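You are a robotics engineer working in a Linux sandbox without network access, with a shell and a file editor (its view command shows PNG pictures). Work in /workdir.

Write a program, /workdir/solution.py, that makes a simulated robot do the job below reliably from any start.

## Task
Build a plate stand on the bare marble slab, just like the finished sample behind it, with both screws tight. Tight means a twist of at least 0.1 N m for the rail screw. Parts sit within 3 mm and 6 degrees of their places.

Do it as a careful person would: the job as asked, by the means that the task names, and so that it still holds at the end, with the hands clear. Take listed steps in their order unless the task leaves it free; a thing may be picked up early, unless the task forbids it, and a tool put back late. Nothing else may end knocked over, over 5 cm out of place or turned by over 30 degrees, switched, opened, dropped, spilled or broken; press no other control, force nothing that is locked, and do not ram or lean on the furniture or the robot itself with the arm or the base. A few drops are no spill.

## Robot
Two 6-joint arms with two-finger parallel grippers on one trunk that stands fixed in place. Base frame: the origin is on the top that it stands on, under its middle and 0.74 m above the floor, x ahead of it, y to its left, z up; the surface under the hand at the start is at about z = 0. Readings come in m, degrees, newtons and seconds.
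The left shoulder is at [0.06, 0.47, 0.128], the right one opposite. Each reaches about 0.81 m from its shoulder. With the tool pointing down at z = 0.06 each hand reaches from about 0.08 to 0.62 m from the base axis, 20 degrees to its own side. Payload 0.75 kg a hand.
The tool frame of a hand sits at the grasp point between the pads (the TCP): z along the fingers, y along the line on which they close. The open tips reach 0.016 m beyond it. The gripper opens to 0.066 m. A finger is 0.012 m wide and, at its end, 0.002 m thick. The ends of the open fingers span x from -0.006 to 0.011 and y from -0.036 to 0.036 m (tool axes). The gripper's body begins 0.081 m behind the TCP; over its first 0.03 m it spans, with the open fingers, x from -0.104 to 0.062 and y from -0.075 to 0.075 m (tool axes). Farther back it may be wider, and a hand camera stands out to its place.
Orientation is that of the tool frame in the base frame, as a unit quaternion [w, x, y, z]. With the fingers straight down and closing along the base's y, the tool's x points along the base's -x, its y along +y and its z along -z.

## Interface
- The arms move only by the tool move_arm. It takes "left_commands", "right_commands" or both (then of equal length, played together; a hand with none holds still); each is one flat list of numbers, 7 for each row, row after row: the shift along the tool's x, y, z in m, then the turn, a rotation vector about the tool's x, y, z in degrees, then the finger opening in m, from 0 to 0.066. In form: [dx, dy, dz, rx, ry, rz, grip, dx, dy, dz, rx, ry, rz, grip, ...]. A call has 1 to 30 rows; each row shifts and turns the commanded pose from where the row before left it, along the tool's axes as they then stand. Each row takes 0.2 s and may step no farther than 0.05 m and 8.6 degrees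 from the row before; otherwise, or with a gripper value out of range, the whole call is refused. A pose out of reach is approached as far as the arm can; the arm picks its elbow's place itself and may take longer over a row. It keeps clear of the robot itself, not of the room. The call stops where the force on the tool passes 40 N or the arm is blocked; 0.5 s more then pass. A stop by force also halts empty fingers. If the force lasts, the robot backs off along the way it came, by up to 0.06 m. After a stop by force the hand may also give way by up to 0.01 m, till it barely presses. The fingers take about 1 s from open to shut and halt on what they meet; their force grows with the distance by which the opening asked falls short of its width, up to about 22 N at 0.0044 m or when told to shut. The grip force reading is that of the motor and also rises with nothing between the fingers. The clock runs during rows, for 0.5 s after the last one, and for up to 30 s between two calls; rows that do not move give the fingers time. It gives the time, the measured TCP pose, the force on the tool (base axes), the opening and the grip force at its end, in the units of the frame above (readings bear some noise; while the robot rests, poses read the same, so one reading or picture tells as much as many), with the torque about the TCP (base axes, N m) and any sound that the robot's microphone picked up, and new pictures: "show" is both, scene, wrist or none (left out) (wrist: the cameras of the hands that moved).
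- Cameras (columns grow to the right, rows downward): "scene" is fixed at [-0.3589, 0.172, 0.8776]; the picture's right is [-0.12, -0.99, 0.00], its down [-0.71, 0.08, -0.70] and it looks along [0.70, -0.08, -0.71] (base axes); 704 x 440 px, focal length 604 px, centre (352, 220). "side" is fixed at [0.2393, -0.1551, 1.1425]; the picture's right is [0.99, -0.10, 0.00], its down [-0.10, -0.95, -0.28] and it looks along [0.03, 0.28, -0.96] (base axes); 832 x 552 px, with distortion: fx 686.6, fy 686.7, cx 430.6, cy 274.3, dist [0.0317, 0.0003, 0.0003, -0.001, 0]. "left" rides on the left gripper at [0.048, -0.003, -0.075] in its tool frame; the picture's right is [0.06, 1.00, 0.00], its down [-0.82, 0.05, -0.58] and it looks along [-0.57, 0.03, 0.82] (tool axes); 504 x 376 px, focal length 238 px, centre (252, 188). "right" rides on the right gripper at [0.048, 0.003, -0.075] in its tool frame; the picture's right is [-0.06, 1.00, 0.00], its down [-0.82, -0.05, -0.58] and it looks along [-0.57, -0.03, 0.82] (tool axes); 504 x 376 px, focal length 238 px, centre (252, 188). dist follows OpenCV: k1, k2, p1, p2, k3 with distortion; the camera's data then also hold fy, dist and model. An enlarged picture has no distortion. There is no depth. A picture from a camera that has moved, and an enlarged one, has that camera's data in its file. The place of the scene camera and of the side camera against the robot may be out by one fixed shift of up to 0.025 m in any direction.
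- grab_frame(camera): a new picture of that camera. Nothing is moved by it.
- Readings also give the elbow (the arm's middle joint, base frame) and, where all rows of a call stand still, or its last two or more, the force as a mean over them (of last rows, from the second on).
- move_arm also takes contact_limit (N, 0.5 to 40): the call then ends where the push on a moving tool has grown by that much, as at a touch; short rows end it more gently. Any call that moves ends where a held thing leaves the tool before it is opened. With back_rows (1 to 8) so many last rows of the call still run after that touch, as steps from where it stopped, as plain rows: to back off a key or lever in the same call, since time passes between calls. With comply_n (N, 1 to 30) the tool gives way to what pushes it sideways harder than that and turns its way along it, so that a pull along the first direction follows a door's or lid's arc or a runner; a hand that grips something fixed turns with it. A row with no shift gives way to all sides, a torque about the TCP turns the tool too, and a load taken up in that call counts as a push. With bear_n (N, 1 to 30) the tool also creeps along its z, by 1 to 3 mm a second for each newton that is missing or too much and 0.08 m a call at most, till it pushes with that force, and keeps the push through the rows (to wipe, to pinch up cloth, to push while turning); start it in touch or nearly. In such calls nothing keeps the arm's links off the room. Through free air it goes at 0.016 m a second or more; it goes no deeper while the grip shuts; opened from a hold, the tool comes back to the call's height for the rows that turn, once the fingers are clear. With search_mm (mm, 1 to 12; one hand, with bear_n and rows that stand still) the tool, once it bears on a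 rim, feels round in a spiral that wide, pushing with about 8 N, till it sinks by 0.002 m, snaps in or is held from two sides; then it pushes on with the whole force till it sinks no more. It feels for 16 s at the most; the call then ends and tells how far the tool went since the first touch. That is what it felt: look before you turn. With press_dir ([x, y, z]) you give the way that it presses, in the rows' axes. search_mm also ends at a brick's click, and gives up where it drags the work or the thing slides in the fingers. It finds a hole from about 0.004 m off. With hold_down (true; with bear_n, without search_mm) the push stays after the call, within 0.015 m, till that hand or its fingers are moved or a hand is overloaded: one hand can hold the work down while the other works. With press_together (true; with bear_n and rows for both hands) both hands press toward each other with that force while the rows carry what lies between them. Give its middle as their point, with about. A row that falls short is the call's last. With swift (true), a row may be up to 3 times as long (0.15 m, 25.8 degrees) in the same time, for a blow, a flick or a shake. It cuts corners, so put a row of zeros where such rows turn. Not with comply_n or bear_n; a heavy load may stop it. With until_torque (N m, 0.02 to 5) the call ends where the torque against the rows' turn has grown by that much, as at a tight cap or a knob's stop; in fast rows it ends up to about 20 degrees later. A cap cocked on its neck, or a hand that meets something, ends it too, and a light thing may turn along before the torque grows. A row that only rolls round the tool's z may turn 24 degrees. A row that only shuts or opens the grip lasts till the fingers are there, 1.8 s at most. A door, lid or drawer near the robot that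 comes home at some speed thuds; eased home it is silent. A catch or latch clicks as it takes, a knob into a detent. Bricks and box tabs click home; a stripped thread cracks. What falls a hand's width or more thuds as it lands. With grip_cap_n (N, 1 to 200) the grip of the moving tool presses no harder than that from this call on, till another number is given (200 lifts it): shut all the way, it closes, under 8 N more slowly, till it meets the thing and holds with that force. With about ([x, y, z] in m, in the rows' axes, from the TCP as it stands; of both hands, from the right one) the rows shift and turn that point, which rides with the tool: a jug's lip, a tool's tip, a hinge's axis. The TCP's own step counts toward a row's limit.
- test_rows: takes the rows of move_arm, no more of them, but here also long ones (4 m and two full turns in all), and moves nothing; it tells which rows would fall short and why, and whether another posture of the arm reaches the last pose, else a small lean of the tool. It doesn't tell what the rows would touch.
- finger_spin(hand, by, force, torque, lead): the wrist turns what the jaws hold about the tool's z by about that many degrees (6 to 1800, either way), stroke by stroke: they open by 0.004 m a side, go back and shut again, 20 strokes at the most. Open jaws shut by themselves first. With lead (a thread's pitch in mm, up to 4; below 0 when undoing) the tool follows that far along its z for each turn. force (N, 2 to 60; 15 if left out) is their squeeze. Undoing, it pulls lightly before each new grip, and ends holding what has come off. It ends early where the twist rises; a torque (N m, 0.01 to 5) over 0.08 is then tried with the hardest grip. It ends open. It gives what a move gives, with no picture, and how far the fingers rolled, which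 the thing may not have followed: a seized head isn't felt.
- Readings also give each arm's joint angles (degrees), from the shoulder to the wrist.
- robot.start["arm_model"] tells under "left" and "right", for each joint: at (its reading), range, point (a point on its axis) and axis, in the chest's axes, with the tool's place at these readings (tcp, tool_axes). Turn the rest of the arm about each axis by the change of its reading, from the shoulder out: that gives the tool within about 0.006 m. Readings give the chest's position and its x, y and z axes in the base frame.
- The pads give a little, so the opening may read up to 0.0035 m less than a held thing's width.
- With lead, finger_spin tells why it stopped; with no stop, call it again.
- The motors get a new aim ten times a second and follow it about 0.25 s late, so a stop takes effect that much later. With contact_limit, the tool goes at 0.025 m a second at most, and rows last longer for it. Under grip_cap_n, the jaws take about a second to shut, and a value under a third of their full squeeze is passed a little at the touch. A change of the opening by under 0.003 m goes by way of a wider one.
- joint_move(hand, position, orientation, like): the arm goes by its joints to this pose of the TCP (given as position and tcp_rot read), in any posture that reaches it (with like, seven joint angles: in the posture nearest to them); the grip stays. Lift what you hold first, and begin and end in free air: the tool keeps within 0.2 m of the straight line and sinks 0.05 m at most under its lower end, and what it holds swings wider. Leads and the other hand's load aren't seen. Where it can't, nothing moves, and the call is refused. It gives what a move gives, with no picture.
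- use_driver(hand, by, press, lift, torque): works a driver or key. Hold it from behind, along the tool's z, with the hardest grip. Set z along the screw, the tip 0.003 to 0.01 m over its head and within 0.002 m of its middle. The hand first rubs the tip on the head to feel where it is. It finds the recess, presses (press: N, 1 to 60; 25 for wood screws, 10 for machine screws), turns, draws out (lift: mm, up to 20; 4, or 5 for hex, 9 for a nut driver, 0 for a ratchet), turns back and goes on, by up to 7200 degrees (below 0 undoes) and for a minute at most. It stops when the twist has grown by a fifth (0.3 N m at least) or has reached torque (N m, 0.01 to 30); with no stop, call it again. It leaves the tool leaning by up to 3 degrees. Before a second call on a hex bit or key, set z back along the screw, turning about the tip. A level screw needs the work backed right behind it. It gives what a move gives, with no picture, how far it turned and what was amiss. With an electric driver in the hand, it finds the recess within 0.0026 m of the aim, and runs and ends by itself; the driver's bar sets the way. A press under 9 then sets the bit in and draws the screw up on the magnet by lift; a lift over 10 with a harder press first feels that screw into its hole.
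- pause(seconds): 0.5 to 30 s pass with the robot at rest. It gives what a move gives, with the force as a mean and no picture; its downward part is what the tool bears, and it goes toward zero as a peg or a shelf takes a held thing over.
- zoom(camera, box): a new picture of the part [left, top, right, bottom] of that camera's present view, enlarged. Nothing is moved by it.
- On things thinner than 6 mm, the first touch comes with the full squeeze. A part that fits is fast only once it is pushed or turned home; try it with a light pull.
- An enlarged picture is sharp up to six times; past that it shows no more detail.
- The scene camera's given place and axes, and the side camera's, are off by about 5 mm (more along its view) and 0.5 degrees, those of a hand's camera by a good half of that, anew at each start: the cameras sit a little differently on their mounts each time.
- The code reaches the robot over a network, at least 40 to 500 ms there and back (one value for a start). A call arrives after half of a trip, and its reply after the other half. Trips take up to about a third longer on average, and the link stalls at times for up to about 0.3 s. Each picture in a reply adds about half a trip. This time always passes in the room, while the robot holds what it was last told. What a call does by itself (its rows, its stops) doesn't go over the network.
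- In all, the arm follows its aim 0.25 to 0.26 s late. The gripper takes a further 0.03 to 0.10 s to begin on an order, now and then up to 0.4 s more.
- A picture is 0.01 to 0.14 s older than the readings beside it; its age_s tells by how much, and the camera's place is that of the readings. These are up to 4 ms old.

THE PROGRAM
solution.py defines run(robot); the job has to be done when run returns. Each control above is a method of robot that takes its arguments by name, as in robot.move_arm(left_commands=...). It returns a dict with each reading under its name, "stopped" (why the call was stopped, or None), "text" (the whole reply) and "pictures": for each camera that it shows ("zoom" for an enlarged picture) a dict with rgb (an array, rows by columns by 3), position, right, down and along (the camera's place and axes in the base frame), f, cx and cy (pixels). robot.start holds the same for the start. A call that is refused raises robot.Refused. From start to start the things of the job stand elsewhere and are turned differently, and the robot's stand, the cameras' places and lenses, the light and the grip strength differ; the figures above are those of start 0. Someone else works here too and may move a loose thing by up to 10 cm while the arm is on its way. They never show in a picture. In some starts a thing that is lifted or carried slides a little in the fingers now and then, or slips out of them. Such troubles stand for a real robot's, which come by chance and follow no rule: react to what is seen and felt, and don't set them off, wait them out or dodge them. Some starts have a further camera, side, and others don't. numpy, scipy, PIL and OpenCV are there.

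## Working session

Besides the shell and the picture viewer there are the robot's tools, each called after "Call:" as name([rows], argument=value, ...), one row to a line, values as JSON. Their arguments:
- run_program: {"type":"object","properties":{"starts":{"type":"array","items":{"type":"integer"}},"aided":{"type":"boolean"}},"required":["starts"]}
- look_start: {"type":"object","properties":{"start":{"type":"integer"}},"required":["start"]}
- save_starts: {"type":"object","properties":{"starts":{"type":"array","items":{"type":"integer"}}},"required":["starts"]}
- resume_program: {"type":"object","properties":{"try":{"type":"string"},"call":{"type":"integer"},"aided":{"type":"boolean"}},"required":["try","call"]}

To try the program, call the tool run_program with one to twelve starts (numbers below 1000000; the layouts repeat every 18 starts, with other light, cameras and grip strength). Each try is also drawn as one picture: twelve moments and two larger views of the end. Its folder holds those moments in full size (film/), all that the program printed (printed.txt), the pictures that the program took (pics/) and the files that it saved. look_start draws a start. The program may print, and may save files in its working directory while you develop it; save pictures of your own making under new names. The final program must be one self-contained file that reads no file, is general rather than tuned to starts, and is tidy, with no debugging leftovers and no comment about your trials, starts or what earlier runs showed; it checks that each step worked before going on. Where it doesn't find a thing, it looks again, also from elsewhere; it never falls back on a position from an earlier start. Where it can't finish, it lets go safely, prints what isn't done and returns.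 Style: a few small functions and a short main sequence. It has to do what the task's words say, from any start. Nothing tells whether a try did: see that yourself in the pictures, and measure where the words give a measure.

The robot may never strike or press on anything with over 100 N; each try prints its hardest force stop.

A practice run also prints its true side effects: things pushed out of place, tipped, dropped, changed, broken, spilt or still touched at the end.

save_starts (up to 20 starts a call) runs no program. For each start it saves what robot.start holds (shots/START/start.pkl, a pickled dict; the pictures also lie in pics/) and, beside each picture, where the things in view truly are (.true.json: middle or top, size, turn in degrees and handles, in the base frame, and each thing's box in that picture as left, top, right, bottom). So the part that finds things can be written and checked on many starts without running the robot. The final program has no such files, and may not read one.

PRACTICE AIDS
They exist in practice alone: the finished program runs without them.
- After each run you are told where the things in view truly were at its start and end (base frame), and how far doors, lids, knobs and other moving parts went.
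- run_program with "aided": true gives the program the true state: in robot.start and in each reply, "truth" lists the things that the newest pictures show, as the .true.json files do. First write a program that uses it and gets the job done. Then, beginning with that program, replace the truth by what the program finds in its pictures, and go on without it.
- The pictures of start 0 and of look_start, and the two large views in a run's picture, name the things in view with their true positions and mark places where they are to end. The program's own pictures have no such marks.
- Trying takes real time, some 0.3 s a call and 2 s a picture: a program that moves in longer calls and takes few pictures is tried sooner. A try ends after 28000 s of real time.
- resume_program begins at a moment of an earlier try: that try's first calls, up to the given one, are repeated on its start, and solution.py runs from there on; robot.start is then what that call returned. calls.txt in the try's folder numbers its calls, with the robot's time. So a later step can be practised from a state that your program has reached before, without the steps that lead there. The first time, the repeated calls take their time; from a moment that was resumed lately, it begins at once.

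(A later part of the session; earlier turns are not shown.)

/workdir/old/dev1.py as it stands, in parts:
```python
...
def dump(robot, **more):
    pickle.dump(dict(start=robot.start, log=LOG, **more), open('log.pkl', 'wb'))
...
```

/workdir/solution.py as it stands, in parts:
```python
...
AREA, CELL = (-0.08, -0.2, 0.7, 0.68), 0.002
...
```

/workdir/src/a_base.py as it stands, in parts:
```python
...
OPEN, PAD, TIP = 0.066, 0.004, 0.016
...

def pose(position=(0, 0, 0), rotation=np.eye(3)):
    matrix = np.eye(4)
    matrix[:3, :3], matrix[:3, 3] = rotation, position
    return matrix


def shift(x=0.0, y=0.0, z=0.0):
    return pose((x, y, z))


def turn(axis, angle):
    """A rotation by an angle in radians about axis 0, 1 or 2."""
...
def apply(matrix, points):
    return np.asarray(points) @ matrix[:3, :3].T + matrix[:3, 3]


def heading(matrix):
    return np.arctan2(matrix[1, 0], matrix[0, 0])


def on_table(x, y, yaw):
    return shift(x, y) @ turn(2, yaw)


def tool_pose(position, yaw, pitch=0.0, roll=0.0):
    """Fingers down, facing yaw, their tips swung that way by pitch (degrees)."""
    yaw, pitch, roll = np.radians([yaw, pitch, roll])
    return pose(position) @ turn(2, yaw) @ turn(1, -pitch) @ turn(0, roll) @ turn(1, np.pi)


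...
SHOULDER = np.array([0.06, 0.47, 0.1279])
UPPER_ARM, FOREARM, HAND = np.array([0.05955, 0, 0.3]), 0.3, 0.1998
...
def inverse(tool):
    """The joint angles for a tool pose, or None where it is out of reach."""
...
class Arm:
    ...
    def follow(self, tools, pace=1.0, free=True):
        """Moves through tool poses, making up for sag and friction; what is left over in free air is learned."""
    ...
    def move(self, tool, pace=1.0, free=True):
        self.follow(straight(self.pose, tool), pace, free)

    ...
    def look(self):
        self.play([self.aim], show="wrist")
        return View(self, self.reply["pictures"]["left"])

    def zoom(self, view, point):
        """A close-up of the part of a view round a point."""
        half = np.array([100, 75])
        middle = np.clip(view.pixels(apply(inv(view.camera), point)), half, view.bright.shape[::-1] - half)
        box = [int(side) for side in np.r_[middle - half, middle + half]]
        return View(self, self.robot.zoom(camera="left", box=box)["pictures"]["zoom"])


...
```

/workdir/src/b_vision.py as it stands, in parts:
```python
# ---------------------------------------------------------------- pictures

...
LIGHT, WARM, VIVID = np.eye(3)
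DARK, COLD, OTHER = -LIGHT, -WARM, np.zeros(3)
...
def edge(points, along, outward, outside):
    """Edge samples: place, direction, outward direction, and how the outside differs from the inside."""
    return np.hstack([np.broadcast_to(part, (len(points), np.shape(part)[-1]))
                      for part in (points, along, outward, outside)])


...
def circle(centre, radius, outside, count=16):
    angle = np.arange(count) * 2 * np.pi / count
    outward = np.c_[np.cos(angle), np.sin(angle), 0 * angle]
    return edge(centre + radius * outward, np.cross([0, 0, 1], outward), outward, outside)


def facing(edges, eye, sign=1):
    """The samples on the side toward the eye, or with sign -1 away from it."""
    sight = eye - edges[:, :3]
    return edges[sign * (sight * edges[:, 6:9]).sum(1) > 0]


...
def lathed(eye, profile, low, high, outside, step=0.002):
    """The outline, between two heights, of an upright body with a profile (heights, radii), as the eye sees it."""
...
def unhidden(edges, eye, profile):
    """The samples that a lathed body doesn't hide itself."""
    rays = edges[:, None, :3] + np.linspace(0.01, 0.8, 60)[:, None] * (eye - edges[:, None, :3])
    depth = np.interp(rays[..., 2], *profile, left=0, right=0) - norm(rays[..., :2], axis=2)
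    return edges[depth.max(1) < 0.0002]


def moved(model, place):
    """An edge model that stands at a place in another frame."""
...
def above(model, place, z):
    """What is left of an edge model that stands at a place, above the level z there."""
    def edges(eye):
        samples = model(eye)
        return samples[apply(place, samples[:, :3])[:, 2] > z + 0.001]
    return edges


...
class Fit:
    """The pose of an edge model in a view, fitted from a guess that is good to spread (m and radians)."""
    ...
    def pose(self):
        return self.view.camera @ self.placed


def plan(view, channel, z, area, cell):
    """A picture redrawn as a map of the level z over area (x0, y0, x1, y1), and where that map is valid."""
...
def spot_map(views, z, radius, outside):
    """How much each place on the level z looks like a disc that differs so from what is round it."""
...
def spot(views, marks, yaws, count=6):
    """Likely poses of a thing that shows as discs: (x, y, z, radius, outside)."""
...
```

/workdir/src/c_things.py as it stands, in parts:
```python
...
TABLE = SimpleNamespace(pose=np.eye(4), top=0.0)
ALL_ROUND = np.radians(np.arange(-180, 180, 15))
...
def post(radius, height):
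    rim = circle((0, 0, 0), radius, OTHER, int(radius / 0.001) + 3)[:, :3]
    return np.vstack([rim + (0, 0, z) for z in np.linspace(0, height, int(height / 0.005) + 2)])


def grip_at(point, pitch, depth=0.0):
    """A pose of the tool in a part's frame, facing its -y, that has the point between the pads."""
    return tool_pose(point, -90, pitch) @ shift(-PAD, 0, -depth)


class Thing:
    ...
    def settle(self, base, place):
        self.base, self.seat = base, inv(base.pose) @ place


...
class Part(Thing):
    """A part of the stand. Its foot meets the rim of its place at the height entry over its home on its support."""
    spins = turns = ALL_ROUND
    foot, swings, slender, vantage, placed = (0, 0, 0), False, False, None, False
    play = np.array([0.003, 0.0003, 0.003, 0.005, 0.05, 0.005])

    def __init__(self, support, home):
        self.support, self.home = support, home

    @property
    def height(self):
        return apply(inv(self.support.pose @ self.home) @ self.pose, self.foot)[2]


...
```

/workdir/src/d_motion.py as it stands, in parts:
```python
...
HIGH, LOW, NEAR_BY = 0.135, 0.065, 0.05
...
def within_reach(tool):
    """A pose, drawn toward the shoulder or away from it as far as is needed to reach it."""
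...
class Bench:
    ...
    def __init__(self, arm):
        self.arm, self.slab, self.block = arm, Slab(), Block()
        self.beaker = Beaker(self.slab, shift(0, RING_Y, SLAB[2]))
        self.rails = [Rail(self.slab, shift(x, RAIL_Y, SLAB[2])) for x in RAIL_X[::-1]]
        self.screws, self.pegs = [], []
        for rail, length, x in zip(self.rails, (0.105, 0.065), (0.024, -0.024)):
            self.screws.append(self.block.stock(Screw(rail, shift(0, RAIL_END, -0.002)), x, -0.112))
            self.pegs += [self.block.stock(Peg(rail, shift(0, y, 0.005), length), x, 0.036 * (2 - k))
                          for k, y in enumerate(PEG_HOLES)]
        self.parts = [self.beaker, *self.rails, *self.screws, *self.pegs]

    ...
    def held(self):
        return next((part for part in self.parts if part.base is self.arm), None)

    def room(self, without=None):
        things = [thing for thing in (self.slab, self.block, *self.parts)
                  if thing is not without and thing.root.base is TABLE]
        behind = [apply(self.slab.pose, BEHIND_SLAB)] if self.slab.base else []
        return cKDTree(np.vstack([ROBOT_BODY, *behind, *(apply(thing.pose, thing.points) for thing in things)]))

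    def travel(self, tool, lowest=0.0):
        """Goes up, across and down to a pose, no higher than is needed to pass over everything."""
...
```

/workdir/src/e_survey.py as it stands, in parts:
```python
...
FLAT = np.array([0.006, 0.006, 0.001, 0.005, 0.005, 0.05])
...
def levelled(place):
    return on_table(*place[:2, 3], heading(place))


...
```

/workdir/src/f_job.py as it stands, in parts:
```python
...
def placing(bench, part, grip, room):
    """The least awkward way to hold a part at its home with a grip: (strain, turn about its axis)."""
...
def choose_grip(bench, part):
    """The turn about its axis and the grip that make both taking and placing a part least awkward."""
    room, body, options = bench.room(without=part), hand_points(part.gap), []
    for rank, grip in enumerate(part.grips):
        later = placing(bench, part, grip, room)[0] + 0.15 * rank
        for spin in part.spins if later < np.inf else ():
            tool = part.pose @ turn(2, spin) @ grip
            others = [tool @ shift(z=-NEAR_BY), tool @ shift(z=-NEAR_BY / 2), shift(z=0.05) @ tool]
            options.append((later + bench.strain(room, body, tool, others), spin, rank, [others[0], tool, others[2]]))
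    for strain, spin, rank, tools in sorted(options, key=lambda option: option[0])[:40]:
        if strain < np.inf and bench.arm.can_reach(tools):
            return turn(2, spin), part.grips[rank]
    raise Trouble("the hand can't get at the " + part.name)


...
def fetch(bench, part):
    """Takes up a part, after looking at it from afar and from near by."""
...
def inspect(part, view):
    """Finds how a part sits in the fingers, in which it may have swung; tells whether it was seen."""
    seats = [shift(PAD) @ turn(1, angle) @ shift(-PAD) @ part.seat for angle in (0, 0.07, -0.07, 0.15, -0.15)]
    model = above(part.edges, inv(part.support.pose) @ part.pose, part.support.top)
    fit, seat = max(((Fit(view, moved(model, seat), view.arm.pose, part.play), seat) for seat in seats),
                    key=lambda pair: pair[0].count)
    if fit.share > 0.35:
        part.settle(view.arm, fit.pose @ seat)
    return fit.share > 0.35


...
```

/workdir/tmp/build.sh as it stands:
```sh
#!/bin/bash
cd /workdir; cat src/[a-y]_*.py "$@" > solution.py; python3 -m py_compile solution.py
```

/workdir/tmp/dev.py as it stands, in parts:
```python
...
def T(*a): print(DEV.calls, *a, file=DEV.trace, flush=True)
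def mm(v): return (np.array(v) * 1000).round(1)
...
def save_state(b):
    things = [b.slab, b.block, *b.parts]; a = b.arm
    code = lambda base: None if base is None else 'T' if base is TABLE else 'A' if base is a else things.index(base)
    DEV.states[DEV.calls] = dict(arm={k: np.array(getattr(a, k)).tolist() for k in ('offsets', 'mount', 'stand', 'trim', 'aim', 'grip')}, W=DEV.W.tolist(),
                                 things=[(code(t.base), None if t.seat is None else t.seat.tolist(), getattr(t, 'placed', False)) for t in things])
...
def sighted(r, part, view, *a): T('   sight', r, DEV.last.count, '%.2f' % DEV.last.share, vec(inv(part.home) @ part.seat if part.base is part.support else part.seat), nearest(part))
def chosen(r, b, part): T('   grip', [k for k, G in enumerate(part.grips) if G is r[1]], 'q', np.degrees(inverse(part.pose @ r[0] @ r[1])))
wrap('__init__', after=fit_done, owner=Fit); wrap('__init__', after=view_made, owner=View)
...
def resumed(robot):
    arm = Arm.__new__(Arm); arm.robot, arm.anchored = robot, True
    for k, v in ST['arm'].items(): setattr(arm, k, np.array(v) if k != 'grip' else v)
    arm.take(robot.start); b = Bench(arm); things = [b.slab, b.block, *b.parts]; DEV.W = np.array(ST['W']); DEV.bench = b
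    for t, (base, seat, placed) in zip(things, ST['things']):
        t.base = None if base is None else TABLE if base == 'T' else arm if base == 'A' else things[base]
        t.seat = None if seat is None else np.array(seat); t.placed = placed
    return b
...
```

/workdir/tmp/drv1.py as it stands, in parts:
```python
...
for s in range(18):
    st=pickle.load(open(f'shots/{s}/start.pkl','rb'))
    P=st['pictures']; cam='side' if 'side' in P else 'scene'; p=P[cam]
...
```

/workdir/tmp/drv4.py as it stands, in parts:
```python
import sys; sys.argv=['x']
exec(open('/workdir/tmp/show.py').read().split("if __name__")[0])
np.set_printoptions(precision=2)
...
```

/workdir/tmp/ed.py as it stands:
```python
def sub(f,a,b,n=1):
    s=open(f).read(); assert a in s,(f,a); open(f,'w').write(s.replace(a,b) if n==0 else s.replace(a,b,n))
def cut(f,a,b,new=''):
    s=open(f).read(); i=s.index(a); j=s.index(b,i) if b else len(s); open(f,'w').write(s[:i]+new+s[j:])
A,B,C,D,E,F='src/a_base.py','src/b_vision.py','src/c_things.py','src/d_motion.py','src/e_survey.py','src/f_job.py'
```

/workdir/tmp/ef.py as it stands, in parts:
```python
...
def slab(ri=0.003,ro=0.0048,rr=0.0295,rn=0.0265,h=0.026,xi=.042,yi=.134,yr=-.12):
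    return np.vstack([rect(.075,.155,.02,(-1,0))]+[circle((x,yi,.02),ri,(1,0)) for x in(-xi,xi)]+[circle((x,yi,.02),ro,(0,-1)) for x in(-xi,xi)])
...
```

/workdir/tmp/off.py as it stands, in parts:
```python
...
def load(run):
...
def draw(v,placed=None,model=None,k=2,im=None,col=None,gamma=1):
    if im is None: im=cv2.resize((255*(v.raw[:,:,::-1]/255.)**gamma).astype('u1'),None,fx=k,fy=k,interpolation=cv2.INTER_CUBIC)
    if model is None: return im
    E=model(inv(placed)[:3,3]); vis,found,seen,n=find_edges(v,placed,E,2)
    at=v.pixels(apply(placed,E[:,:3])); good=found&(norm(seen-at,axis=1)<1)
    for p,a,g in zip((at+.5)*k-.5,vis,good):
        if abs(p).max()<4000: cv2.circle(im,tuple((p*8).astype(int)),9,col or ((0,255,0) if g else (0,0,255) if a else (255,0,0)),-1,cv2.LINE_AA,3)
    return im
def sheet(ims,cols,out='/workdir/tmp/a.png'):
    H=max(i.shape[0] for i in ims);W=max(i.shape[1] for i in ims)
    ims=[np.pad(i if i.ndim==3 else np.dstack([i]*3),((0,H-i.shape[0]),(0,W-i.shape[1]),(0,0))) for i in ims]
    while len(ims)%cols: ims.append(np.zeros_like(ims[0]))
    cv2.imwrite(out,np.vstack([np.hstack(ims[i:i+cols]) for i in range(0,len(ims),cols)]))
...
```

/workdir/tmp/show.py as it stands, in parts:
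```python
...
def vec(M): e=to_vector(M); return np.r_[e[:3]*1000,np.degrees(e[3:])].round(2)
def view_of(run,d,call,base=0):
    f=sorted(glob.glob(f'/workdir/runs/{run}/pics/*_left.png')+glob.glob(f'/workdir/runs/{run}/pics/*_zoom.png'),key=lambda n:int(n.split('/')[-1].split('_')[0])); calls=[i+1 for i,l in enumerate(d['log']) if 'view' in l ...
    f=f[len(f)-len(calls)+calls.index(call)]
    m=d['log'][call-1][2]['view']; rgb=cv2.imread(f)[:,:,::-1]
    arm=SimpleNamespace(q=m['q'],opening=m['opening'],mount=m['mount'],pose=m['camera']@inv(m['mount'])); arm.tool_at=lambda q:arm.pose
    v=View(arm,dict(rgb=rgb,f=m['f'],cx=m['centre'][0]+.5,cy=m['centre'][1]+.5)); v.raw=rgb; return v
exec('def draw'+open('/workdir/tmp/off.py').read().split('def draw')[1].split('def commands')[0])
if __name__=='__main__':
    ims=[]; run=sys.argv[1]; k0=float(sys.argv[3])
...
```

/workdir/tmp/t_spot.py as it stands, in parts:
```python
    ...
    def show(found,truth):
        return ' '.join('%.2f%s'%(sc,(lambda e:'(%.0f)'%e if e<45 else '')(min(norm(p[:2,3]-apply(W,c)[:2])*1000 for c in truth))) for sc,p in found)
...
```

View /workdir/tmp/a.png

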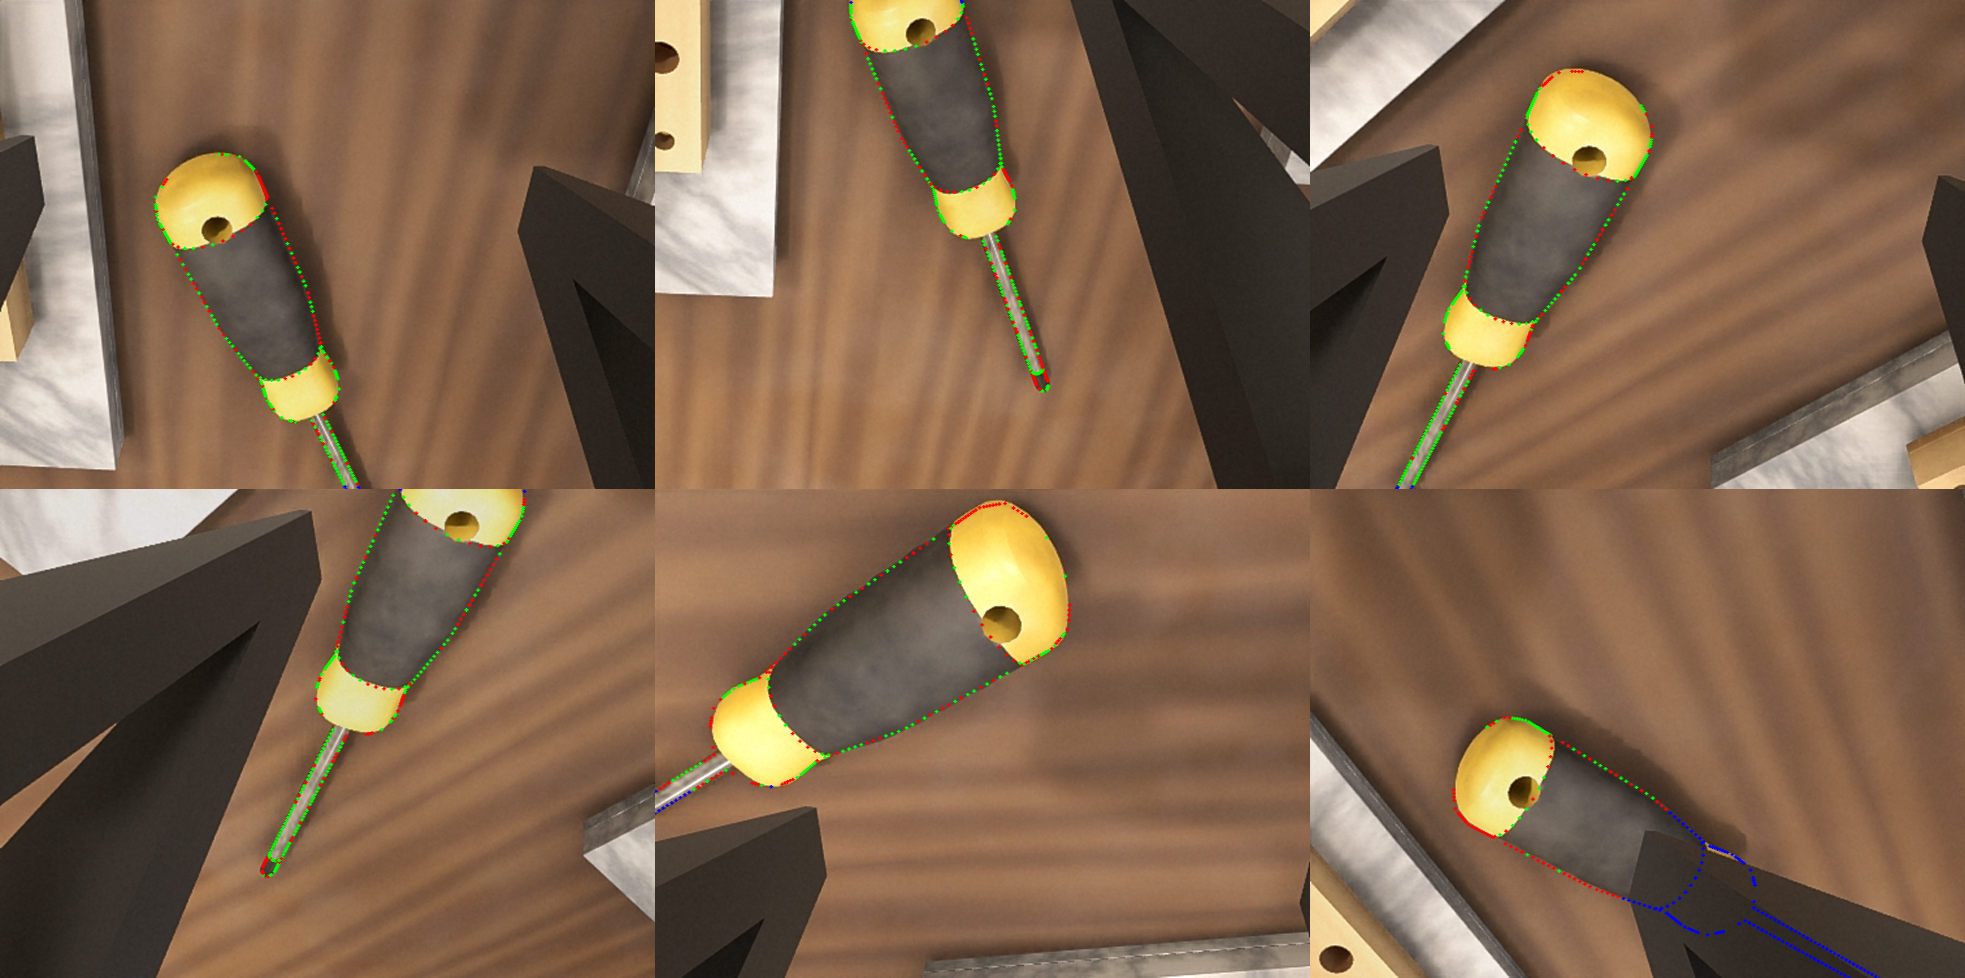

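```bash
cd /workdir; cat > tmp/drv5.py <<'E'
import sys; sys.argv=['x']
exec(open('/workdir/tmp/show.py').read().split("if __name__")[0])
# butt end and collar centre read from the rectified side pictures by colour
out={}
for s in range(18):
    st=pickle.load(open(f'shots/{s}/start.pkl','rb')); p=st['pictures']['side']
    cell=0.001; x0,x1,y0,y1=0.1,0.72,-0.35,0.3
    xs,ys=np.meshgrid(np.arange(x0,x1,cell),np.arange(y0,y1,cell))
    L=np.stack([xs,ys,0*xs+0.018],-1).reshape(-1,3)-np.array(p['position']); L=L@np.array([p['right'],p['down'],p['along']]).T
    K=np.array([[p['f'],0,p['cx']-.5],[0,p.get('fy',p['f']),p['cy']-.5],[0,0,1]]); uv=cv2.projectPoints(L,np.zeros(3),np.zeros(3),K,np.array(p.get('dist',[0]*5),float))[0].reshape(*xs.shape,2)
    im=cv2.remap(p['rgb'],np.float32(uv[...,0]),np.float32(uv[...,1]),cv2.INTER_LINEAR); hsv=cv2.cvtColor(im,cv2.COLOR_RGB2HSV)
    sl={9:(.25,.05),13:(.25,0)}.get(s,(.35,0))
    m=(hsv[...,0]>19)&(hsv[...,0]<32)&(hsv[...,1]>110)&(hsv[...,2]>70); 
    ring=m&(np.hypot(xs-sl[0],ys-sl[1]+.1213)<.055); off=np.array([xs[ring].max()+xs[ring].min(),ys[ring].max()+ys[ring].min()])/2-[sl[0],sl[1]-.1213] if ring.sum()>200 and np.ptp(xs[ring])>.05 and np.ptp(ys[ring])>.05 else np.zeros(2)
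    m=cv2.morphologyEx(np.uint8(m&(xs>sl[0]+.085)&(xs<sl[0]+.23)),cv2.MORPH_OPEN,np.ones((7,7))); n,lab,stt,c=cv2.connectedComponentsWithStats(m)
    b=sorted([(x0+c[i][0]*cell-off[0],y0+c[i][1]*cell-off[1]) for i in np.argsort(-stt[1:,4])[:2]+1],key=lambda q:-q[1])
    if len(b)<2: print(s,b); continue
    d=np.subtract(b[0],b[1]); a=d/norm(d); tip=np.array(b[0])-a*.194
    out[s]=(sl,tip,np.arctan2(a[1],a[0])); print(s,'butt',np.round(b[0],3),'len %.3f'%norm(d),'yaw %.0f'%(np.degrees(out[s][2])-180),'off',(off*1000).round())
out[7]=((.35,0),np.array([.483,-.245]),np.radians(89))
pickle.dump(out,open('tmp/drivers.pkl','wb'))
for s,(sl,tip,yaw) in sorted(out.items()):
    D=on_table(*tip,yaw)@shift(z=.005)@turn(1,np.pi/2-.061); r=[]
    for zg,p,roll,mis in ((.17,45,0,0),(.185,48,0,0),(.175,45,15,0),(.175,45,0,15),(.175,45,0,30),(.175,45,15,15)):
        c=apply(D,(0,0,zg)); T=pose(c)@turn(2,yaw+np.pi+np.radians(mis))@turn(0,np.radians(roll))@tool_pose((0,0,0),0,p)@shift(-PAD,0,-.005)
        r.append(norm(T[:3,3]-HAND*T[:3,2]-SHOULDER))
    print(s,np.round(np.array(r)*1000))
E
python3 tmp/drv5.py
```

```text
0 butt [ 0.47 -0.  ] len 0.079 yaw -75 off [0. 0.]
1 butt [0.55 0.04] len 0.083 yaw -98 off [0. 0.]
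2 butt [ 0.48 -0.01] len 0.081 yaw -78 off [-13.  14.]
3 butt [0.53 0.07] len 0.081 yaw -91 off [0. 0.]
4 butt [ 0.47 -0.01] len 0.079 yaw -93 off [-12.   6.]
5 butt [0.49 0.03] len 0.079 yaw -94 off [0. 0.]
6 butt [ 0.51 -0.  ] len 0.081 yaw -97 off [0. 0.]
7 []
8 butt [0.52 0.04] len 0.081 yaw -101 off [0. 0.]
9 butt [0.39 0.15] len 0.084 yaw -79 off [0. 0.]
10 butt [0.55 0.11] len 0.082 yaw -96 off [0. 0.]
11 butt [0.55 0.09] len 0.081 yaw -100 off [0. 0.]
12 butt [ 0.55 -0.  ] len 0.080 yaw -107 off [0. 0.]
13 butt [ 0.35 -0.03] len 0.080 yaw -68 off [0. 0.]
14 butt [0.54 0.02] len 0.082 yaw -120 off [0. 0.]
15 butt [ 0.49 -0.02] len 0.082 yaw -91 off [0. 0.]
16 butt [0.46 0.1 ] len 0.079 yaw -69 off [0. 0.]
17 butt [0.54 0.07] len 0.082 yaw -96 off [0. 0.]
0 [524. 505. 501. 506. 504. 498.]
1 [597. 588. 560. 564. 540. 535.]
2 [536. 518. 511. 516. 511. 506.]
3 [547. 536. 511. 515. 495. 490.]
4 [550. 536. 517. 521. 505. 500.]
5 [548. 536. 513. 517. 497. 492.]
6 [587. 576. 551. 556. 535. 530.]
7 [589. 574. 558. 563. 550. 544.]
8 [575. 567. 538. 541. 516. 512.]
9 [371. 355. 341. 346. 337. 331.]
10 [564. 557. 527. 530. 504. 499.]
11 [573. 566. 535. 538. 511. 507.]
12 [636. 629. 598. 601. 574. 570.]
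13 [460. 437. 449. 455. 467. 462.]
14 [642. 641. 604. 606. 573. 569.]
15 [576. 562. 544. 548. 533. 528.]
16 [437. 417. 413. 418. 416. 411.]
17 [565. 556. 528. 531. 507. 502.]
```

```bash
cd /workdir; python3 - <<'E'
exec(open('tmp/ed.py').read())
s=open(C).read()
open(C,'w').write(s+'''class Driver(Part):
    """The screwdriver. Its frame lies on the table under the place where it is gripped; axis is that of its tip."""
    name, width, gap, sure, hold = "screwdriver", 0.0312, 0.064, 0.2, 0.162
    profile = np.array([(0, 1), (4, 2.5), (99, 2.5), (99.6, 7.1), (101.6, 9.9), (106.6, 13.1), (112.6, 13.5), (123, 12.2),
                        (135, 14.1), (150, 16.2), (195.7, 16.4), (200.7, 14.6), (204, 9.8), (205.5, 0)]).T / 1000
    axis = shift(0, -hold, 0.005) @ turn(0, 0.061 - np.pi / 2)
    points = apply(axis, np.vstack([post(0.003, 0.1), post(0.0155, 0.105) + (0, 0, 0.1)]))
    spins, yaws = np.radians([0, 10, -10, 20, -20, 30, -30]), np.radians(np.arange(0, 360, 4))
    grips = [grip_at((0, 0, 0.015), pitch, 0.007) for pitch in (42, 30)]
    marks = [(0, 0.034, 0.02, 0.011, DARK), (0, -0.049, 0.016, 0.012, DARK), (0, -0.005, 0.02, 0.015, LIGHT)]

    def outline(self, eye):
        yellow = DARK + COLD
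        bands = [lathed(eye, self.profile, *band) for band in (
            (0, 0.013, LIGHT, 0.001), (0.016, 0.098, VIVID), (0.1, 0.127, yellow, 0.001), (0.13, 0.187, VIVID),
            (0.19, 0.2055, yellow, 0.001))]
        for z, way, outside in ((0.0145, -1, DARK), (0.128, 1, yellow), (0.1887, -1, yellow)):
            ring = facing(circle((0, 0, z), np.interp(z, *self.profile), outside, 32), eye * (0.8, 0.8, 1))
            bands.append(edge(ring[:, :3], ring[:, 3:6], (0, 0, way), outside))
        return unhidden(np.vstack(bands), eye, self.profile)

    def edges(self, eye):
        return moved(self.outline, self.axis)(eye)


''')
E
cat > tmp/t_drv.py <<'E'
import sys; sys.argv=['x']
exec(open('/workdir/tmp/show.py').read().split("if __name__")[0])
ims=[]; D=Driver(None,None)
for s in (7,9,13):
    run=f'026_start{s}'; d=pickle.load(open(f'runs/{run}/log.pkl','rb'))
    calls=[i+1 for i,l in enumerate(d['log']) if 'view' in l[2] and l[0]!='zoom'][-6:]
    for cs in (calls[2:3],calls[0:1],[calls[0],calls[2]]):
        V=[view_of(run,d,c) for c in cs]; out=[]
        for score,g in spot(V,D.marks,D.yaws,4):
            fit=max((Fit(v,D.edges,g,FLAT,(8,6,4,3,2,2)) for v in V),key=lambda f:f.count); out.append((fit.count,score,fit.share,fit,g))
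        print(s,cs,*['%d %.2f %.2f'%o[:3] for o in out],sep=' | '); f,g=max(out,key=lambda o:o[0])[3:]; print('    ',vec(f.pose),vec(inv(g)@f.pose))
    ims.append(draw(f.view,f.placed,D.edges,k=1.3))
sheet(ims,3)
E
python3 tmp/t_drv.py
```

```text
7 | [211] | 175 0.48 0.69 | 46 0.44 0.16 | 33 0.39 0.12 | 173 0.36 0.68
     [488.6  -87.09  -0.27  -0.06   0.    -0.98] [ 6.6   8.91 -0.27 -0.06  0.   -0.98]
7 | [201] | 187 0.46 0.70 | 35 0.42 0.12 | 28 0.35 0.17 | 40 0.33 0.17
     [488.35 -86.08  -0.52   0.15   0.    -1.12] [ 6.35  7.92 -0.52  0.15  0.   -1.12]
7 | [201, 211] | 184 0.48 0.68 | 39 0.40 0.14 | 28 0.33 0.17 | 26 0.32 0.09
     [488.39 -86.23  -0.54   0.14   0.    -1.13] [ 6.39  9.77 -0.54  0.14  0.   -1.13]
9 | [214] | 224 0.45 0.77 | 22 0.44 0.13 | 33 0.39 0.19 | 15 0.31 0.05
     [403.73 136.94  -0.06   0.08   0.02  13.13] [ 7.58 -1.76 -0.06  0.09  0.01 -6.87]
9 | [203] | 17 0.46 0.06 | 24 0.40 0.14 | 21 0.32 0.09 | 19 0.25 0.14
     [551.95  69.84   0.25  -0.01  -0.01  85.97] [-0.37  2.02  0.25 -0.02 -0.    1.97]
9 | [203, 214] | 47 0.49 0.22 | 23 0.49 0.18 | 17 0.46 0.06 | 224 0.45 0.77
     [403.73 136.94  -0.06   0.08   0.02  13.13] [ 7.58 -1.76 -0.06  0.09  0.01 -6.87]
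13 | [205] | 39 0.35 0.17 | 218 0.35 0.78 | 26 0.32 0.10 | 54 0.31 0.19
     [373.82 -62.76   0.24   0.01   0.01  23.51] [ 9.47  5.42  0.24  0.01  0.01 -4.49]
13 | [194] | 41 0.35 0.14 | 43 0.34 0.15 | 217 0.34 0.76 | 32 0.33 0.11
     [373.41 -62.47  -0.02   0.01   0.01  23.66] [ 7.38  2.34 -0.02  0.01  0.01 -4.34]
13 | [194, 205] | 40 0.34 0.14 | 223 0.34 0.79 | 32 0.33 0.11 | 19 0.31 0.07
     [373.82 -62.82   0.18   0.01   0.01  23.5 ] [ 8.51  3.61  0.18  0.01  0.01 -4.5 ]
```

```bash
cd /workdir; python3 - <<'E'
exec(open('tmp/ed.py').read())
cut(C,'    marks = [(0, 0.034, 0.02','\n    def outline','''    marks = [(0, 0.034, 0.017, 0.016, DARK - VIVID / 2), (0, -0.05, 0.015, 0.013, DARK - VIVID / 2),
             *((0, y, 0.017, 0.016, LIGHT + VIVID) for y in (-0.02, 0.01))]
''')
sub(C,'eye * (0.8, 0.8, 1))','eye)')
E
python3 tmp/t_drv.py
```

```text
7 | [211] | 171 0.70 0.68 | 51 0.64 0.18 | 22 0.27 0.17 | 10 0.21 0.11
     [488.59 -87.39  -0.47  -0.08  -0.    -0.96] [-1.41 10.61 -0.47 -0.08 -0.   -0.96]
7 | [201] | 195 0.65 0.72 | 29 0.59 0.10 | 43 0.36 0.15 | 44 0.35 0.15
     [488.42 -86.26  -0.65   0.13  -0.    -1.17] [-1.58  9.74 -0.65  0.13 -0.   -1.17]
7 | [201, 211] | 195 0.66 0.72 | 51 0.58 0.18 | 31 0.36 0.11 | 30 0.30 0.19
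     [488.47 -86.34  -0.72   0.12  -0.01  -1.2 ] [-0.21  9.67 -0.72  0.12 -0.    2.8 ]
9 | [214] | 21 0.75 0.12 | 54 0.57 0.19 | 21 0.33 0.14 | 44 0.25 0.45
     [392.95 133.64  -0.1   -0.03  -0.01  25.73] [-2.94  0.91 -0.1  -0.03 -0.    1.73]
9 | [203] | 36 0.44 0.24 | 32 0.33 0.12 | 10 0.22 0.05 | 25 0.22 0.09
     [589.83  43.71  -0.21   0.     0.01  87.57] [ 1.71  0.23 -0.21  0.01  0.   -0.43]
9 | [203, 214] | 21 0.76 0.12 | 54 0.57 0.19 | 36 0.44 0.24 | 21 0.33 0.14
     [392.95 133.64  -0.1   -0.03  -0.01  25.73] [-2.94  0.91 -0.1  -0.03 -0.    1.73]
13 | [205] | 35 0.55 0.12 | 217 0.52 0.77 | 38 0.49 0.18 | 222 0.46 0.79
     [373.81 -62.85   0.17  -0.     0.01  23.51] [ 6.39  6.8   0.17  0.    0.01 -8.49]
13 | [194] | 32 0.66 0.11 | 33 0.51 0.11 | 218 0.49 0.76 | 72 0.28 0.25
     [373.44 -62.48  -0.01   0.03   0.01  23.64] [-0.1   6.09 -0.01  0.03  0.   -0.36]
13 | [194, 205] | 35 0.62 0.12 | 218 0.52 0.76 | 40 0.48 0.14 | 220 0.44 0.78
     [373.82 -62.76   0.25  -0.     0.01  23.51] [ 5.38  5.18  0.25 -0.    0.01 -8.49]
```

```bash
cd /workdir; cat > tmp/t_drv2.py <<'E'
import sys; sys.argv=['x']
exec(open('/workdir/tmp/show.py').read().split("if __name__")[0])
ims=[]; D=Driver(None,None)
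for s,c,P in ((7,211,(.4886,-.0874,-1)),(9,214,(.4037,.1369,13.1)),(13,205,(.3738,-.0628,23.5)),(13,194,(.3738,-.0628,23.5))):
    run=f'026_start{s}'; d=pickle.load(open(f'runs/{run}/log.pkl','rb')); v=view_of(run,d,c); P=on_table(P[0],P[1],np.radians(P[2]))
    area=(P[0,3]-.08,P[1,3]-.12,P[0,3]+.08,P[1,3]+.08); cell=.0006
    im=np.dstack([plan(v,v.raw[...,k],.017,area,cell)[0] for k in (2,1,0)]).astype('u1').copy()
    for m in D.marks: p=apply(P,m[:3]); cv2.circle(im,(int((p[0]-area[0])/cell),int((p[1]-area[1])/cell)),int(m[3]/cell),(0,255,0),1)
    ims.append(im)
    for m in D.marks[::2]:
        M=spot_map([v],*m[2:]); i,j=int((area[0]-AREA[0])/CELL),int((area[1]-AREA[1])/CELL); M=np.pad(M,50)[j+50:j+150,i+50:i+130]; ims.append(cv2.resize(np.uint8(np.clip(128+127*M,0,255)),im.shape[1::-1]))
sheet(ims,6)
E
python3 tmp/t_drv2.py
```

```text
(no output)
```

View /workdir/tmp/a.png

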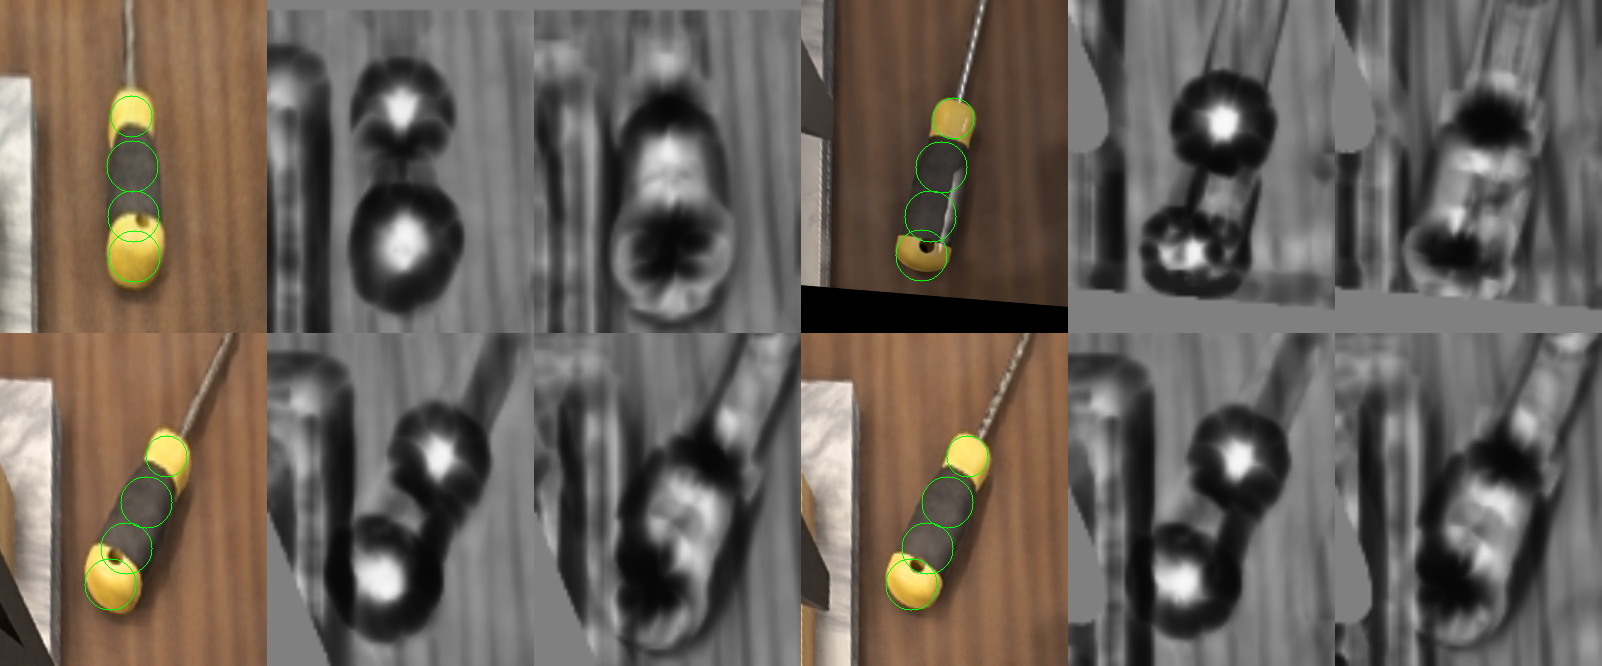

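```bash
cd /workdir; python3 - <<'E'
exec(open('tmp/ed.py').read())
cut(C,'    marks = [(0, 0.034, 0.017','\n    def outline','''    marks = [(0, 0.029, 0.017, 0.016, DARK - VIVID / 2), (0, -0.053, 0.015, 0.013, DARK - VIVID / 2),
             (0, -0.018, 0.017, 0.016, LIGHT + VIVID)]
''')
E
python3 tmp/t_drv.py
cat > tmp/mkst.py <<'E'
import sys,pickle
run,call=sys.argv[1:3]; S=pickle.load(open(f'runs/{run}/log.pkl','rb'))['states']
call=int(call) if call!='last' else max(S); open('tmp/st_now.py','w').write('ST = '+repr(S[call])+'\n'); print(run,'call',call,'of',sorted(S))
E
python3 tmp/mkst.py 026_start7 last; tail -3 runs/026_start7/calls.txt
```

```text
7 | [211] | 174 0.87 0.69 | 47 0.63 0.17 | 39 0.54 0.14 | 177 0.37 0.70
     [488.32 -86.25   0.11  -0.04   0.    -0.86] [ 4.02 -4.54  0.11 -0.04  0.01 -4.86]
7 | [201] | 191 0.81 0.71 | 35 0.66 0.12 | 189 0.47 0.70 | 29 0.47 0.11
     [488.45 -86.25  -0.63   0.13  -0.01  -1.21] [-1.95  5.63 -0.63  0.13 -0.    2.79]
7 | [201, 211] | 194 0.85 0.72 | 47 0.59 0.17 | 42 0.50 0.15 | 194 0.49 0.72
     [488.47 -86.32  -0.72   0.11  -0.01  -1.22] [-2.06  7.55 -0.72  0.12 -0.    2.78]
9 | [214] | 233 0.77 0.79 | 22 0.51 0.12 | 31 0.44 0.11 | 30 0.40 0.10
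     [403.73 136.95  -0.08   0.1    0.01  13.11] [ 0.35  2.95 -0.08  0.1  -0.    1.11]
9 | [203] | 47 0.35 0.30 | 21 0.30 0.10 | 25 0.30 0.16 | 41 0.29 0.19
     [585.11  44.05   0.12  -0.03  -0.02  88.44] [ 2.02  0.96  0.12 -0.03  0.    0.44]
9 | [203, 214] | 233 0.75 0.79 | 22 0.51 0.12 | 20 0.47 0.13 | 27 0.45 0.21
     [403.73 136.95  -0.08   0.1    0.01  13.11] [ 0.35  2.95 -0.08  0.1  -0.    1.11]
13 | [205] | 215 0.74 0.76 | 46 0.58 0.16 | 32 0.57 0.14 | 49 0.38 0.18
     [373.84 -62.66   0.27   0.01   0.    23.48] [ 2.84  6.77  0.27  0.01  0.   -0.52]
13 | [194] | 220 0.78 0.77 | 40 0.54 0.14 | 72 0.43 0.25 | 33 0.40 0.12
     [373.43 -62.43   0.05   0.04   0.01  23.64] [-0.89  4.31  0.05  0.04 -0.   -0.36]
13 | [194, 205] | 218 0.76 0.76 | 46 0.52 0.19 | 221 0.42 0.77 | 29 0.42 0.22
     [373.39 -62.39   0.05   0.02   0.01  23.66] [ 5.4  -5.58  0.05  0.02  0.01 -4.34]
026_start7 call 233 of [29, 60, 88, 115, 145, 233]
231 327.2 s zoom
232 329.6 s move_arm
233 330.9 s move_arm
```

```bash
cd /workdir; python3 - <<'E'
exec(open('tmp/ed.py').read())
sub(D,'''        self.screws, self.pegs = [], []''','''        self.driver, self.screws, self.pegs = Driver(None, None), [], []''')
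sub(D,'for part in self.parts if part.base is self.arm','for part in (*self.parts, self.driver) if part.base is self.arm')
sub(D,'(self.slab, self.block, *self.parts)','(self.slab, self.block, self.driver, *self.parts)')
sub(F,'''placing(bench, part, grip, room)[0] + 0.15 * rank''','''(placing(bench, part, grip, room)[0] if part.support else 0) + 0.15 * rank''')
sub(F,'''            others = [tool @ shift(z=-NEAR_BY), tool @ shift(z=-NEAR_BY / 2), shift(z=0.05) @ tool]
            options.append((later + bench''','''            others = [tool @ shift(z=-NEAR_BY), tool @ shift(z=-NEAR_BY / 2), shift(z=0.03) @ tool]
            options.append((later + part.askew * spin**2 + bench''')
sub(C,'    spins = turns = ALL_ROUND\n','    spins, turns, askew = ALL_ROUND, ALL_ROUND, 0\n')
sub(C,'spins, yaws = np.radians([0, 10, -10, 20, -20, 30, -30]), np','spins, askew, yaws = np.radians(np.arange(-30, 31, 5)), 30, np')
sub(C,'0.0312, 0.064, 0.2,','0.0312, 0.064, 0.4,')
sub(F,'''    model = above(part.edges, inv(part.support.pose) @ part.pose, part.support.top)
''','''    model = above(part.edges, inv(part.support.pose) @ part.pose, part.support.top) if part.support else part.edges
''')
sub('tmp/dev.py','things = [b.slab, b.block, *b.parts]','things = [b.slab, b.block, *b.parts, b.driver]',0)
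E
cat > tmp/e8.py <<'E'
def tip_of(driver):
    A = driver.seat @ driver.axis
    return A[:3, 3], np.arctan2(A[0, 2], -A[2, 2])
def tell(b, what):
    tip, lean = tip_of(b.driver); A = b.driver.seat @ b.driver.axis
    T('  ', what, 'tip', mm(tip), 'lean %.1f' % np.degrees(lean), 'at z=5:', mm(tip + A[:3, 2] * (0.005 - tip[2]) / A[2, 2]), 'op', mm(b.arm.opening), 'F', b.arm.reply['left_ft_force'])
def swing(bench, goal):
    arm, driver = bench.arm, bench.driver
    tip, lean = tip_of(driver)
    length = (tip[2] - 0.005) / np.cos(lean); pivot = tip + length * np.array([np.sin(lean), 0, -np.cos(lean)])
    if goal is None: goal = np.arcsin(pivot[0] / length)
    way = np.sign(lean - goal)
    def tool(angle, back=0.0):
        return bench.slab.pose @ shift(way * (0.0285 - back) - length * np.sin(angle), 0.095, 0.026 + length * np.cos(angle)) @ tool_pose((0, 0, 0), 0) @ pose(-pivot)
    bench.travel(tool(lean, 0.02))
    arm.move(tool(lean), 0.3, free=False)
    arm.follow([tool(a) for a in np.linspace(lean, goal, 12)], 0.3, free=False)
    driver.seat = pose(pivot) @ turn(1, goal - lean).T @ pose(-pivot) @ driver.seat
    arm.move(tool(goal, 0.02), 0.3, free=False)
def experiment(robot):
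    b = resumed(robot); arm, driver = b.arm, b.driver; S = b.slab.pose; views = []
    for y in (0.16, 0.04):
        b.travel(within_reach(S @ tool_pose((0.15, y, 0.17), -90)), HIGH); views.append(arm.look())
    fit = max((Fit(v, driver.edges, g, FLAT, (8, 6, 4, 3, 2, 2)) for s, g in spot(views, driver.marks, driver.yaws, 3) for v in views), key=lambda f: f.count)
    driver.settle(TABLE, levelled(fit.pose)); T('driver', vec(driver.pose), fit.share)
    fetch(b, driver); tell(b, 'gripped')
    inspect(driver, arm.look()); tell(b, 'lifted')
    b.travel(S @ tool_pose((-0.08, 0.095, 0.2), 0)); inspect(driver, arm.look()); tell(b, 'carried'); robot.grab_frame(camera='scene')
    for k in range(3):
        swing(b, None); tell(b, 'expected'); v = arm.look(); inspect(driver, v); tell(b, 'swung')
        inspect(driver, arm.zoom(v, apply(driver.pose @ driver.axis, (0, 0, 0.07)))); tell(b, 'zoom'); robot.grab_frame(camera='scene')
        if abs(tip_of(driver)[0][0]) < 0.001: break
    save_state(b)
E
python3 - <<'E'
import numpy as np
exec(open('/workdir/tmp/show.py').read().split("if __name__")[0])
D=Driver(None,None); A=inv(D.grips[0])@D.axis; print(A[:3,3],np.degrees(np.arctan2(A[0,2],-A[2,2])))
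B=turn(1,-0.5).T@A; print(np.degrees(np.arctan2(B[0,2],-B[2,2])))
E
tmp/build.sh tmp/dev.py tmp/st_now.py tmp/e8.py
```

```text
[-0.11 -0.    0.12] 44.504957449701976
15.857067693160811
```

Call:
resume_program(try="026_start7", call=233, aided=true)

```text
start 7: the program ran to its end; ended at 350 s after 14 calls; force stops 0; side effects: dr driver is still touched; picture: runs/027_start7/film.png
truly, at the start (base frame, m): beech rail middle [0.524, 0.302, 0.01], turned 107.0 degrees; short peg middle [0.266, 0.426, 0.039], turned 88.0 degrees; short peg middle [0.265, 0.39, 0.039], turned 88.0 degrees; short peg middle [0.263, 0.354, 0.039], turned 88.0 degrees; short peg middle [0.262, 0.318, 0.039], turned 88.0 degrees; short peg middle [0.26, 0.282, 0.039], turned 88.0 degrees; beech rail middle [0.404, 0.311, 0.01], turned -83.0 degrees; long peg middle [0.314, 0.424, 0.059], turned 88.0 degrees; long peg middle [0.313, 0.388, 0.059], turned 88.0 degrees; long peg middle [0.311, 0.353, 0.059], turned 88.0 degrees; long peg middle [0.31, 0.317, 0.059], turned 88.0 degrees; long peg middle [0.308, 0.281, 0.059], turned 88.0 degrees; cutlery beaker middle [0.545, 0.123, 0.043], turned 69.0 degrees; rail screw middle [0.259, 0.243, 0.022], turned 88.0 degrees; rail screw middle [0.307, 0.241, 0.022], turned 88.0 degrees; bare marble slab middle [0.35, 0.0, 0.016], turned -90.0 degrees
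truly, at the end (base frame, m): beech rail middle [0.392, 0.03, 0.028], turned 90.0 degrees; short peg middle [0.266, 0.428, 0.039], turned 87.0 degrees; short peg middle [0.264, 0.392, 0.039], turned 87.0 degrees; short peg middle [0.262, 0.356, 0.039], turned 87.0 degrees; short peg middle [0.261, 0.32, 0.039], turned 87.0 degrees; short peg middle [0.259, 0.284, 0.039], turned 87.0 degrees; beech rail middle [0.308, 0.03, 0.028], turned -90.0 degrees; long peg middle [0.314, 0.425, 0.059], turned 87.0 degrees; long peg middle [0.312, 0.389, 0.059], turned 87.0 degrees; long peg middle [0.31, 0.353, 0.059], turned 87.0 degrees; long peg middle [0.309, 0.317, 0.059], turned 87.0 degrees; long peg middle [0.307, 0.281, 0.059], turned 87.0 degrees; cutlery beaker middle [0.35, -0.122, 0.061], turned 39.0 degrees; rail screw middle [0.308, 0.134, 0.032], turned 45.0 degrees; rail screw middle [0.392, 0.134, 0.032], turned -90.0 degrees; cross screwdriver middle [0.488, -0.144, 0.015], turned -90.0 degrees
s() else real_run(robot)
         ~~~~~~~~~~^^^^^^^
  File "solution.py", line 1235, in experiment
    fetch(b, driver); tell(b, 'gripped')
    ~~~~~^^^^^^^^^^^
  File "solution.py", line 1152, in g
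    try: r = f(*a, **k)
             ~^^^^^^^^^
  File "solution.py", line 985, in fetch
    raise Trouble("the fingers missed the " + part.name)
<run_path>.Trouble: the fingers missed the screwdriver

!14 | 14 calls 22 s
```

```bash
cd /workdir; head -8 runs/027_start7/trace.txt | cut -c1-200; python3 - <<'E'
import pickle
d=pickle.load(open('runs/027_start7/log.pkl','rb'))
for n,k,r in d['log'][-4:]: print(r['left_opening'],r['left_gripper_force'],r['left_ft_force'],r['left_position'])
E
ls runs/027_start7/pics runs/027_start7/film | head -30; python3 tmp/show.py 027_start7 2 1.3 9 6
```

```text
4 driver [488.4 -86.6   0.    0.    0.   -1.4] 0.7238805970149254
5    grip [0] q [ 46.   61.2  38.2  31.   48.8 -49.5]
8    refit screwdriver True 147 0.62 [-0.1  0.7 -0.4  0.1 -0.   0.3]
10    refit screwdriver True 113 0.56 [-0.5  2.3  0.4 -0.1 -0.  -0.1]
14 TROUBLE in fetch : the fingers missed the screwdriver
14 Traceback (most recent call last):
  File "solution.py", line 1205, in run
    try: experiment(robot) if 'experiment' in globals() else real_run(robot)
0.0658 0.0 [-8.2, 8.4, 0.8] [0.4796, -0.0486, 0.0539]
0.0658 0.1 [-9.3, 9.4, 1.0] [0.4824, -0.0654, 0.0326]
0.0658 0.1 [-10.9, 11.5, 0.6] [0.4853, -0.0781, 0.018]
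0.0341 29.1 [3.1, -2.1, 2.7] [0.4856, -0.079, 0.0191]
runs/027_start7/film:
00_0s.png
01_28s.png
02_47s.png
03_72s.png
04_88s.png
05_112s.png
06_132s.png
07_165s.png
08_195s.png
09_242s.png
10_285s.png
11_350s.png

runs/027_start7/pics:
273_left.json
273_left.png
276_left.json
276_left.png
280_left.json
280_left.png
282_left.json
282_left.pngTraceback (most recent call last):
  File "/workdir/tmp/show.py", line 19, in <module>
    a,_,box=a.partition('@'); call,_,where=a.partition(':'); call=int(call); v=view_of(run,d,call); best={}
                                                                               ~~~~~~~^^^^^^^^^^^^
  File "/workdir/tmp/show.py", line 8, in view_of
    f=f[len(f)-len(calls)+calls.index(call)]
                          ~~~~~~~~~~~^^^^^^
ValueError: 9 is not in list
```

```bash
cd /workdir; python3 - <<'E'
exec(open('tmp/ed.py').read())
sub(C,'0.0312, 0.064, 0.4,','0.033, 0.064, 0.4,')
sub('tmp/dev.py',"'q', np.degrees(inverse(part.pose","'spin %.0f' % np.degrees(heading(r[0])), 'q', np.degrees(inverse(part.pose")
E
tmp/build.sh tmp/dev.py tmp/st_now.py tmp/e8.py
```

```text
(no output)
```

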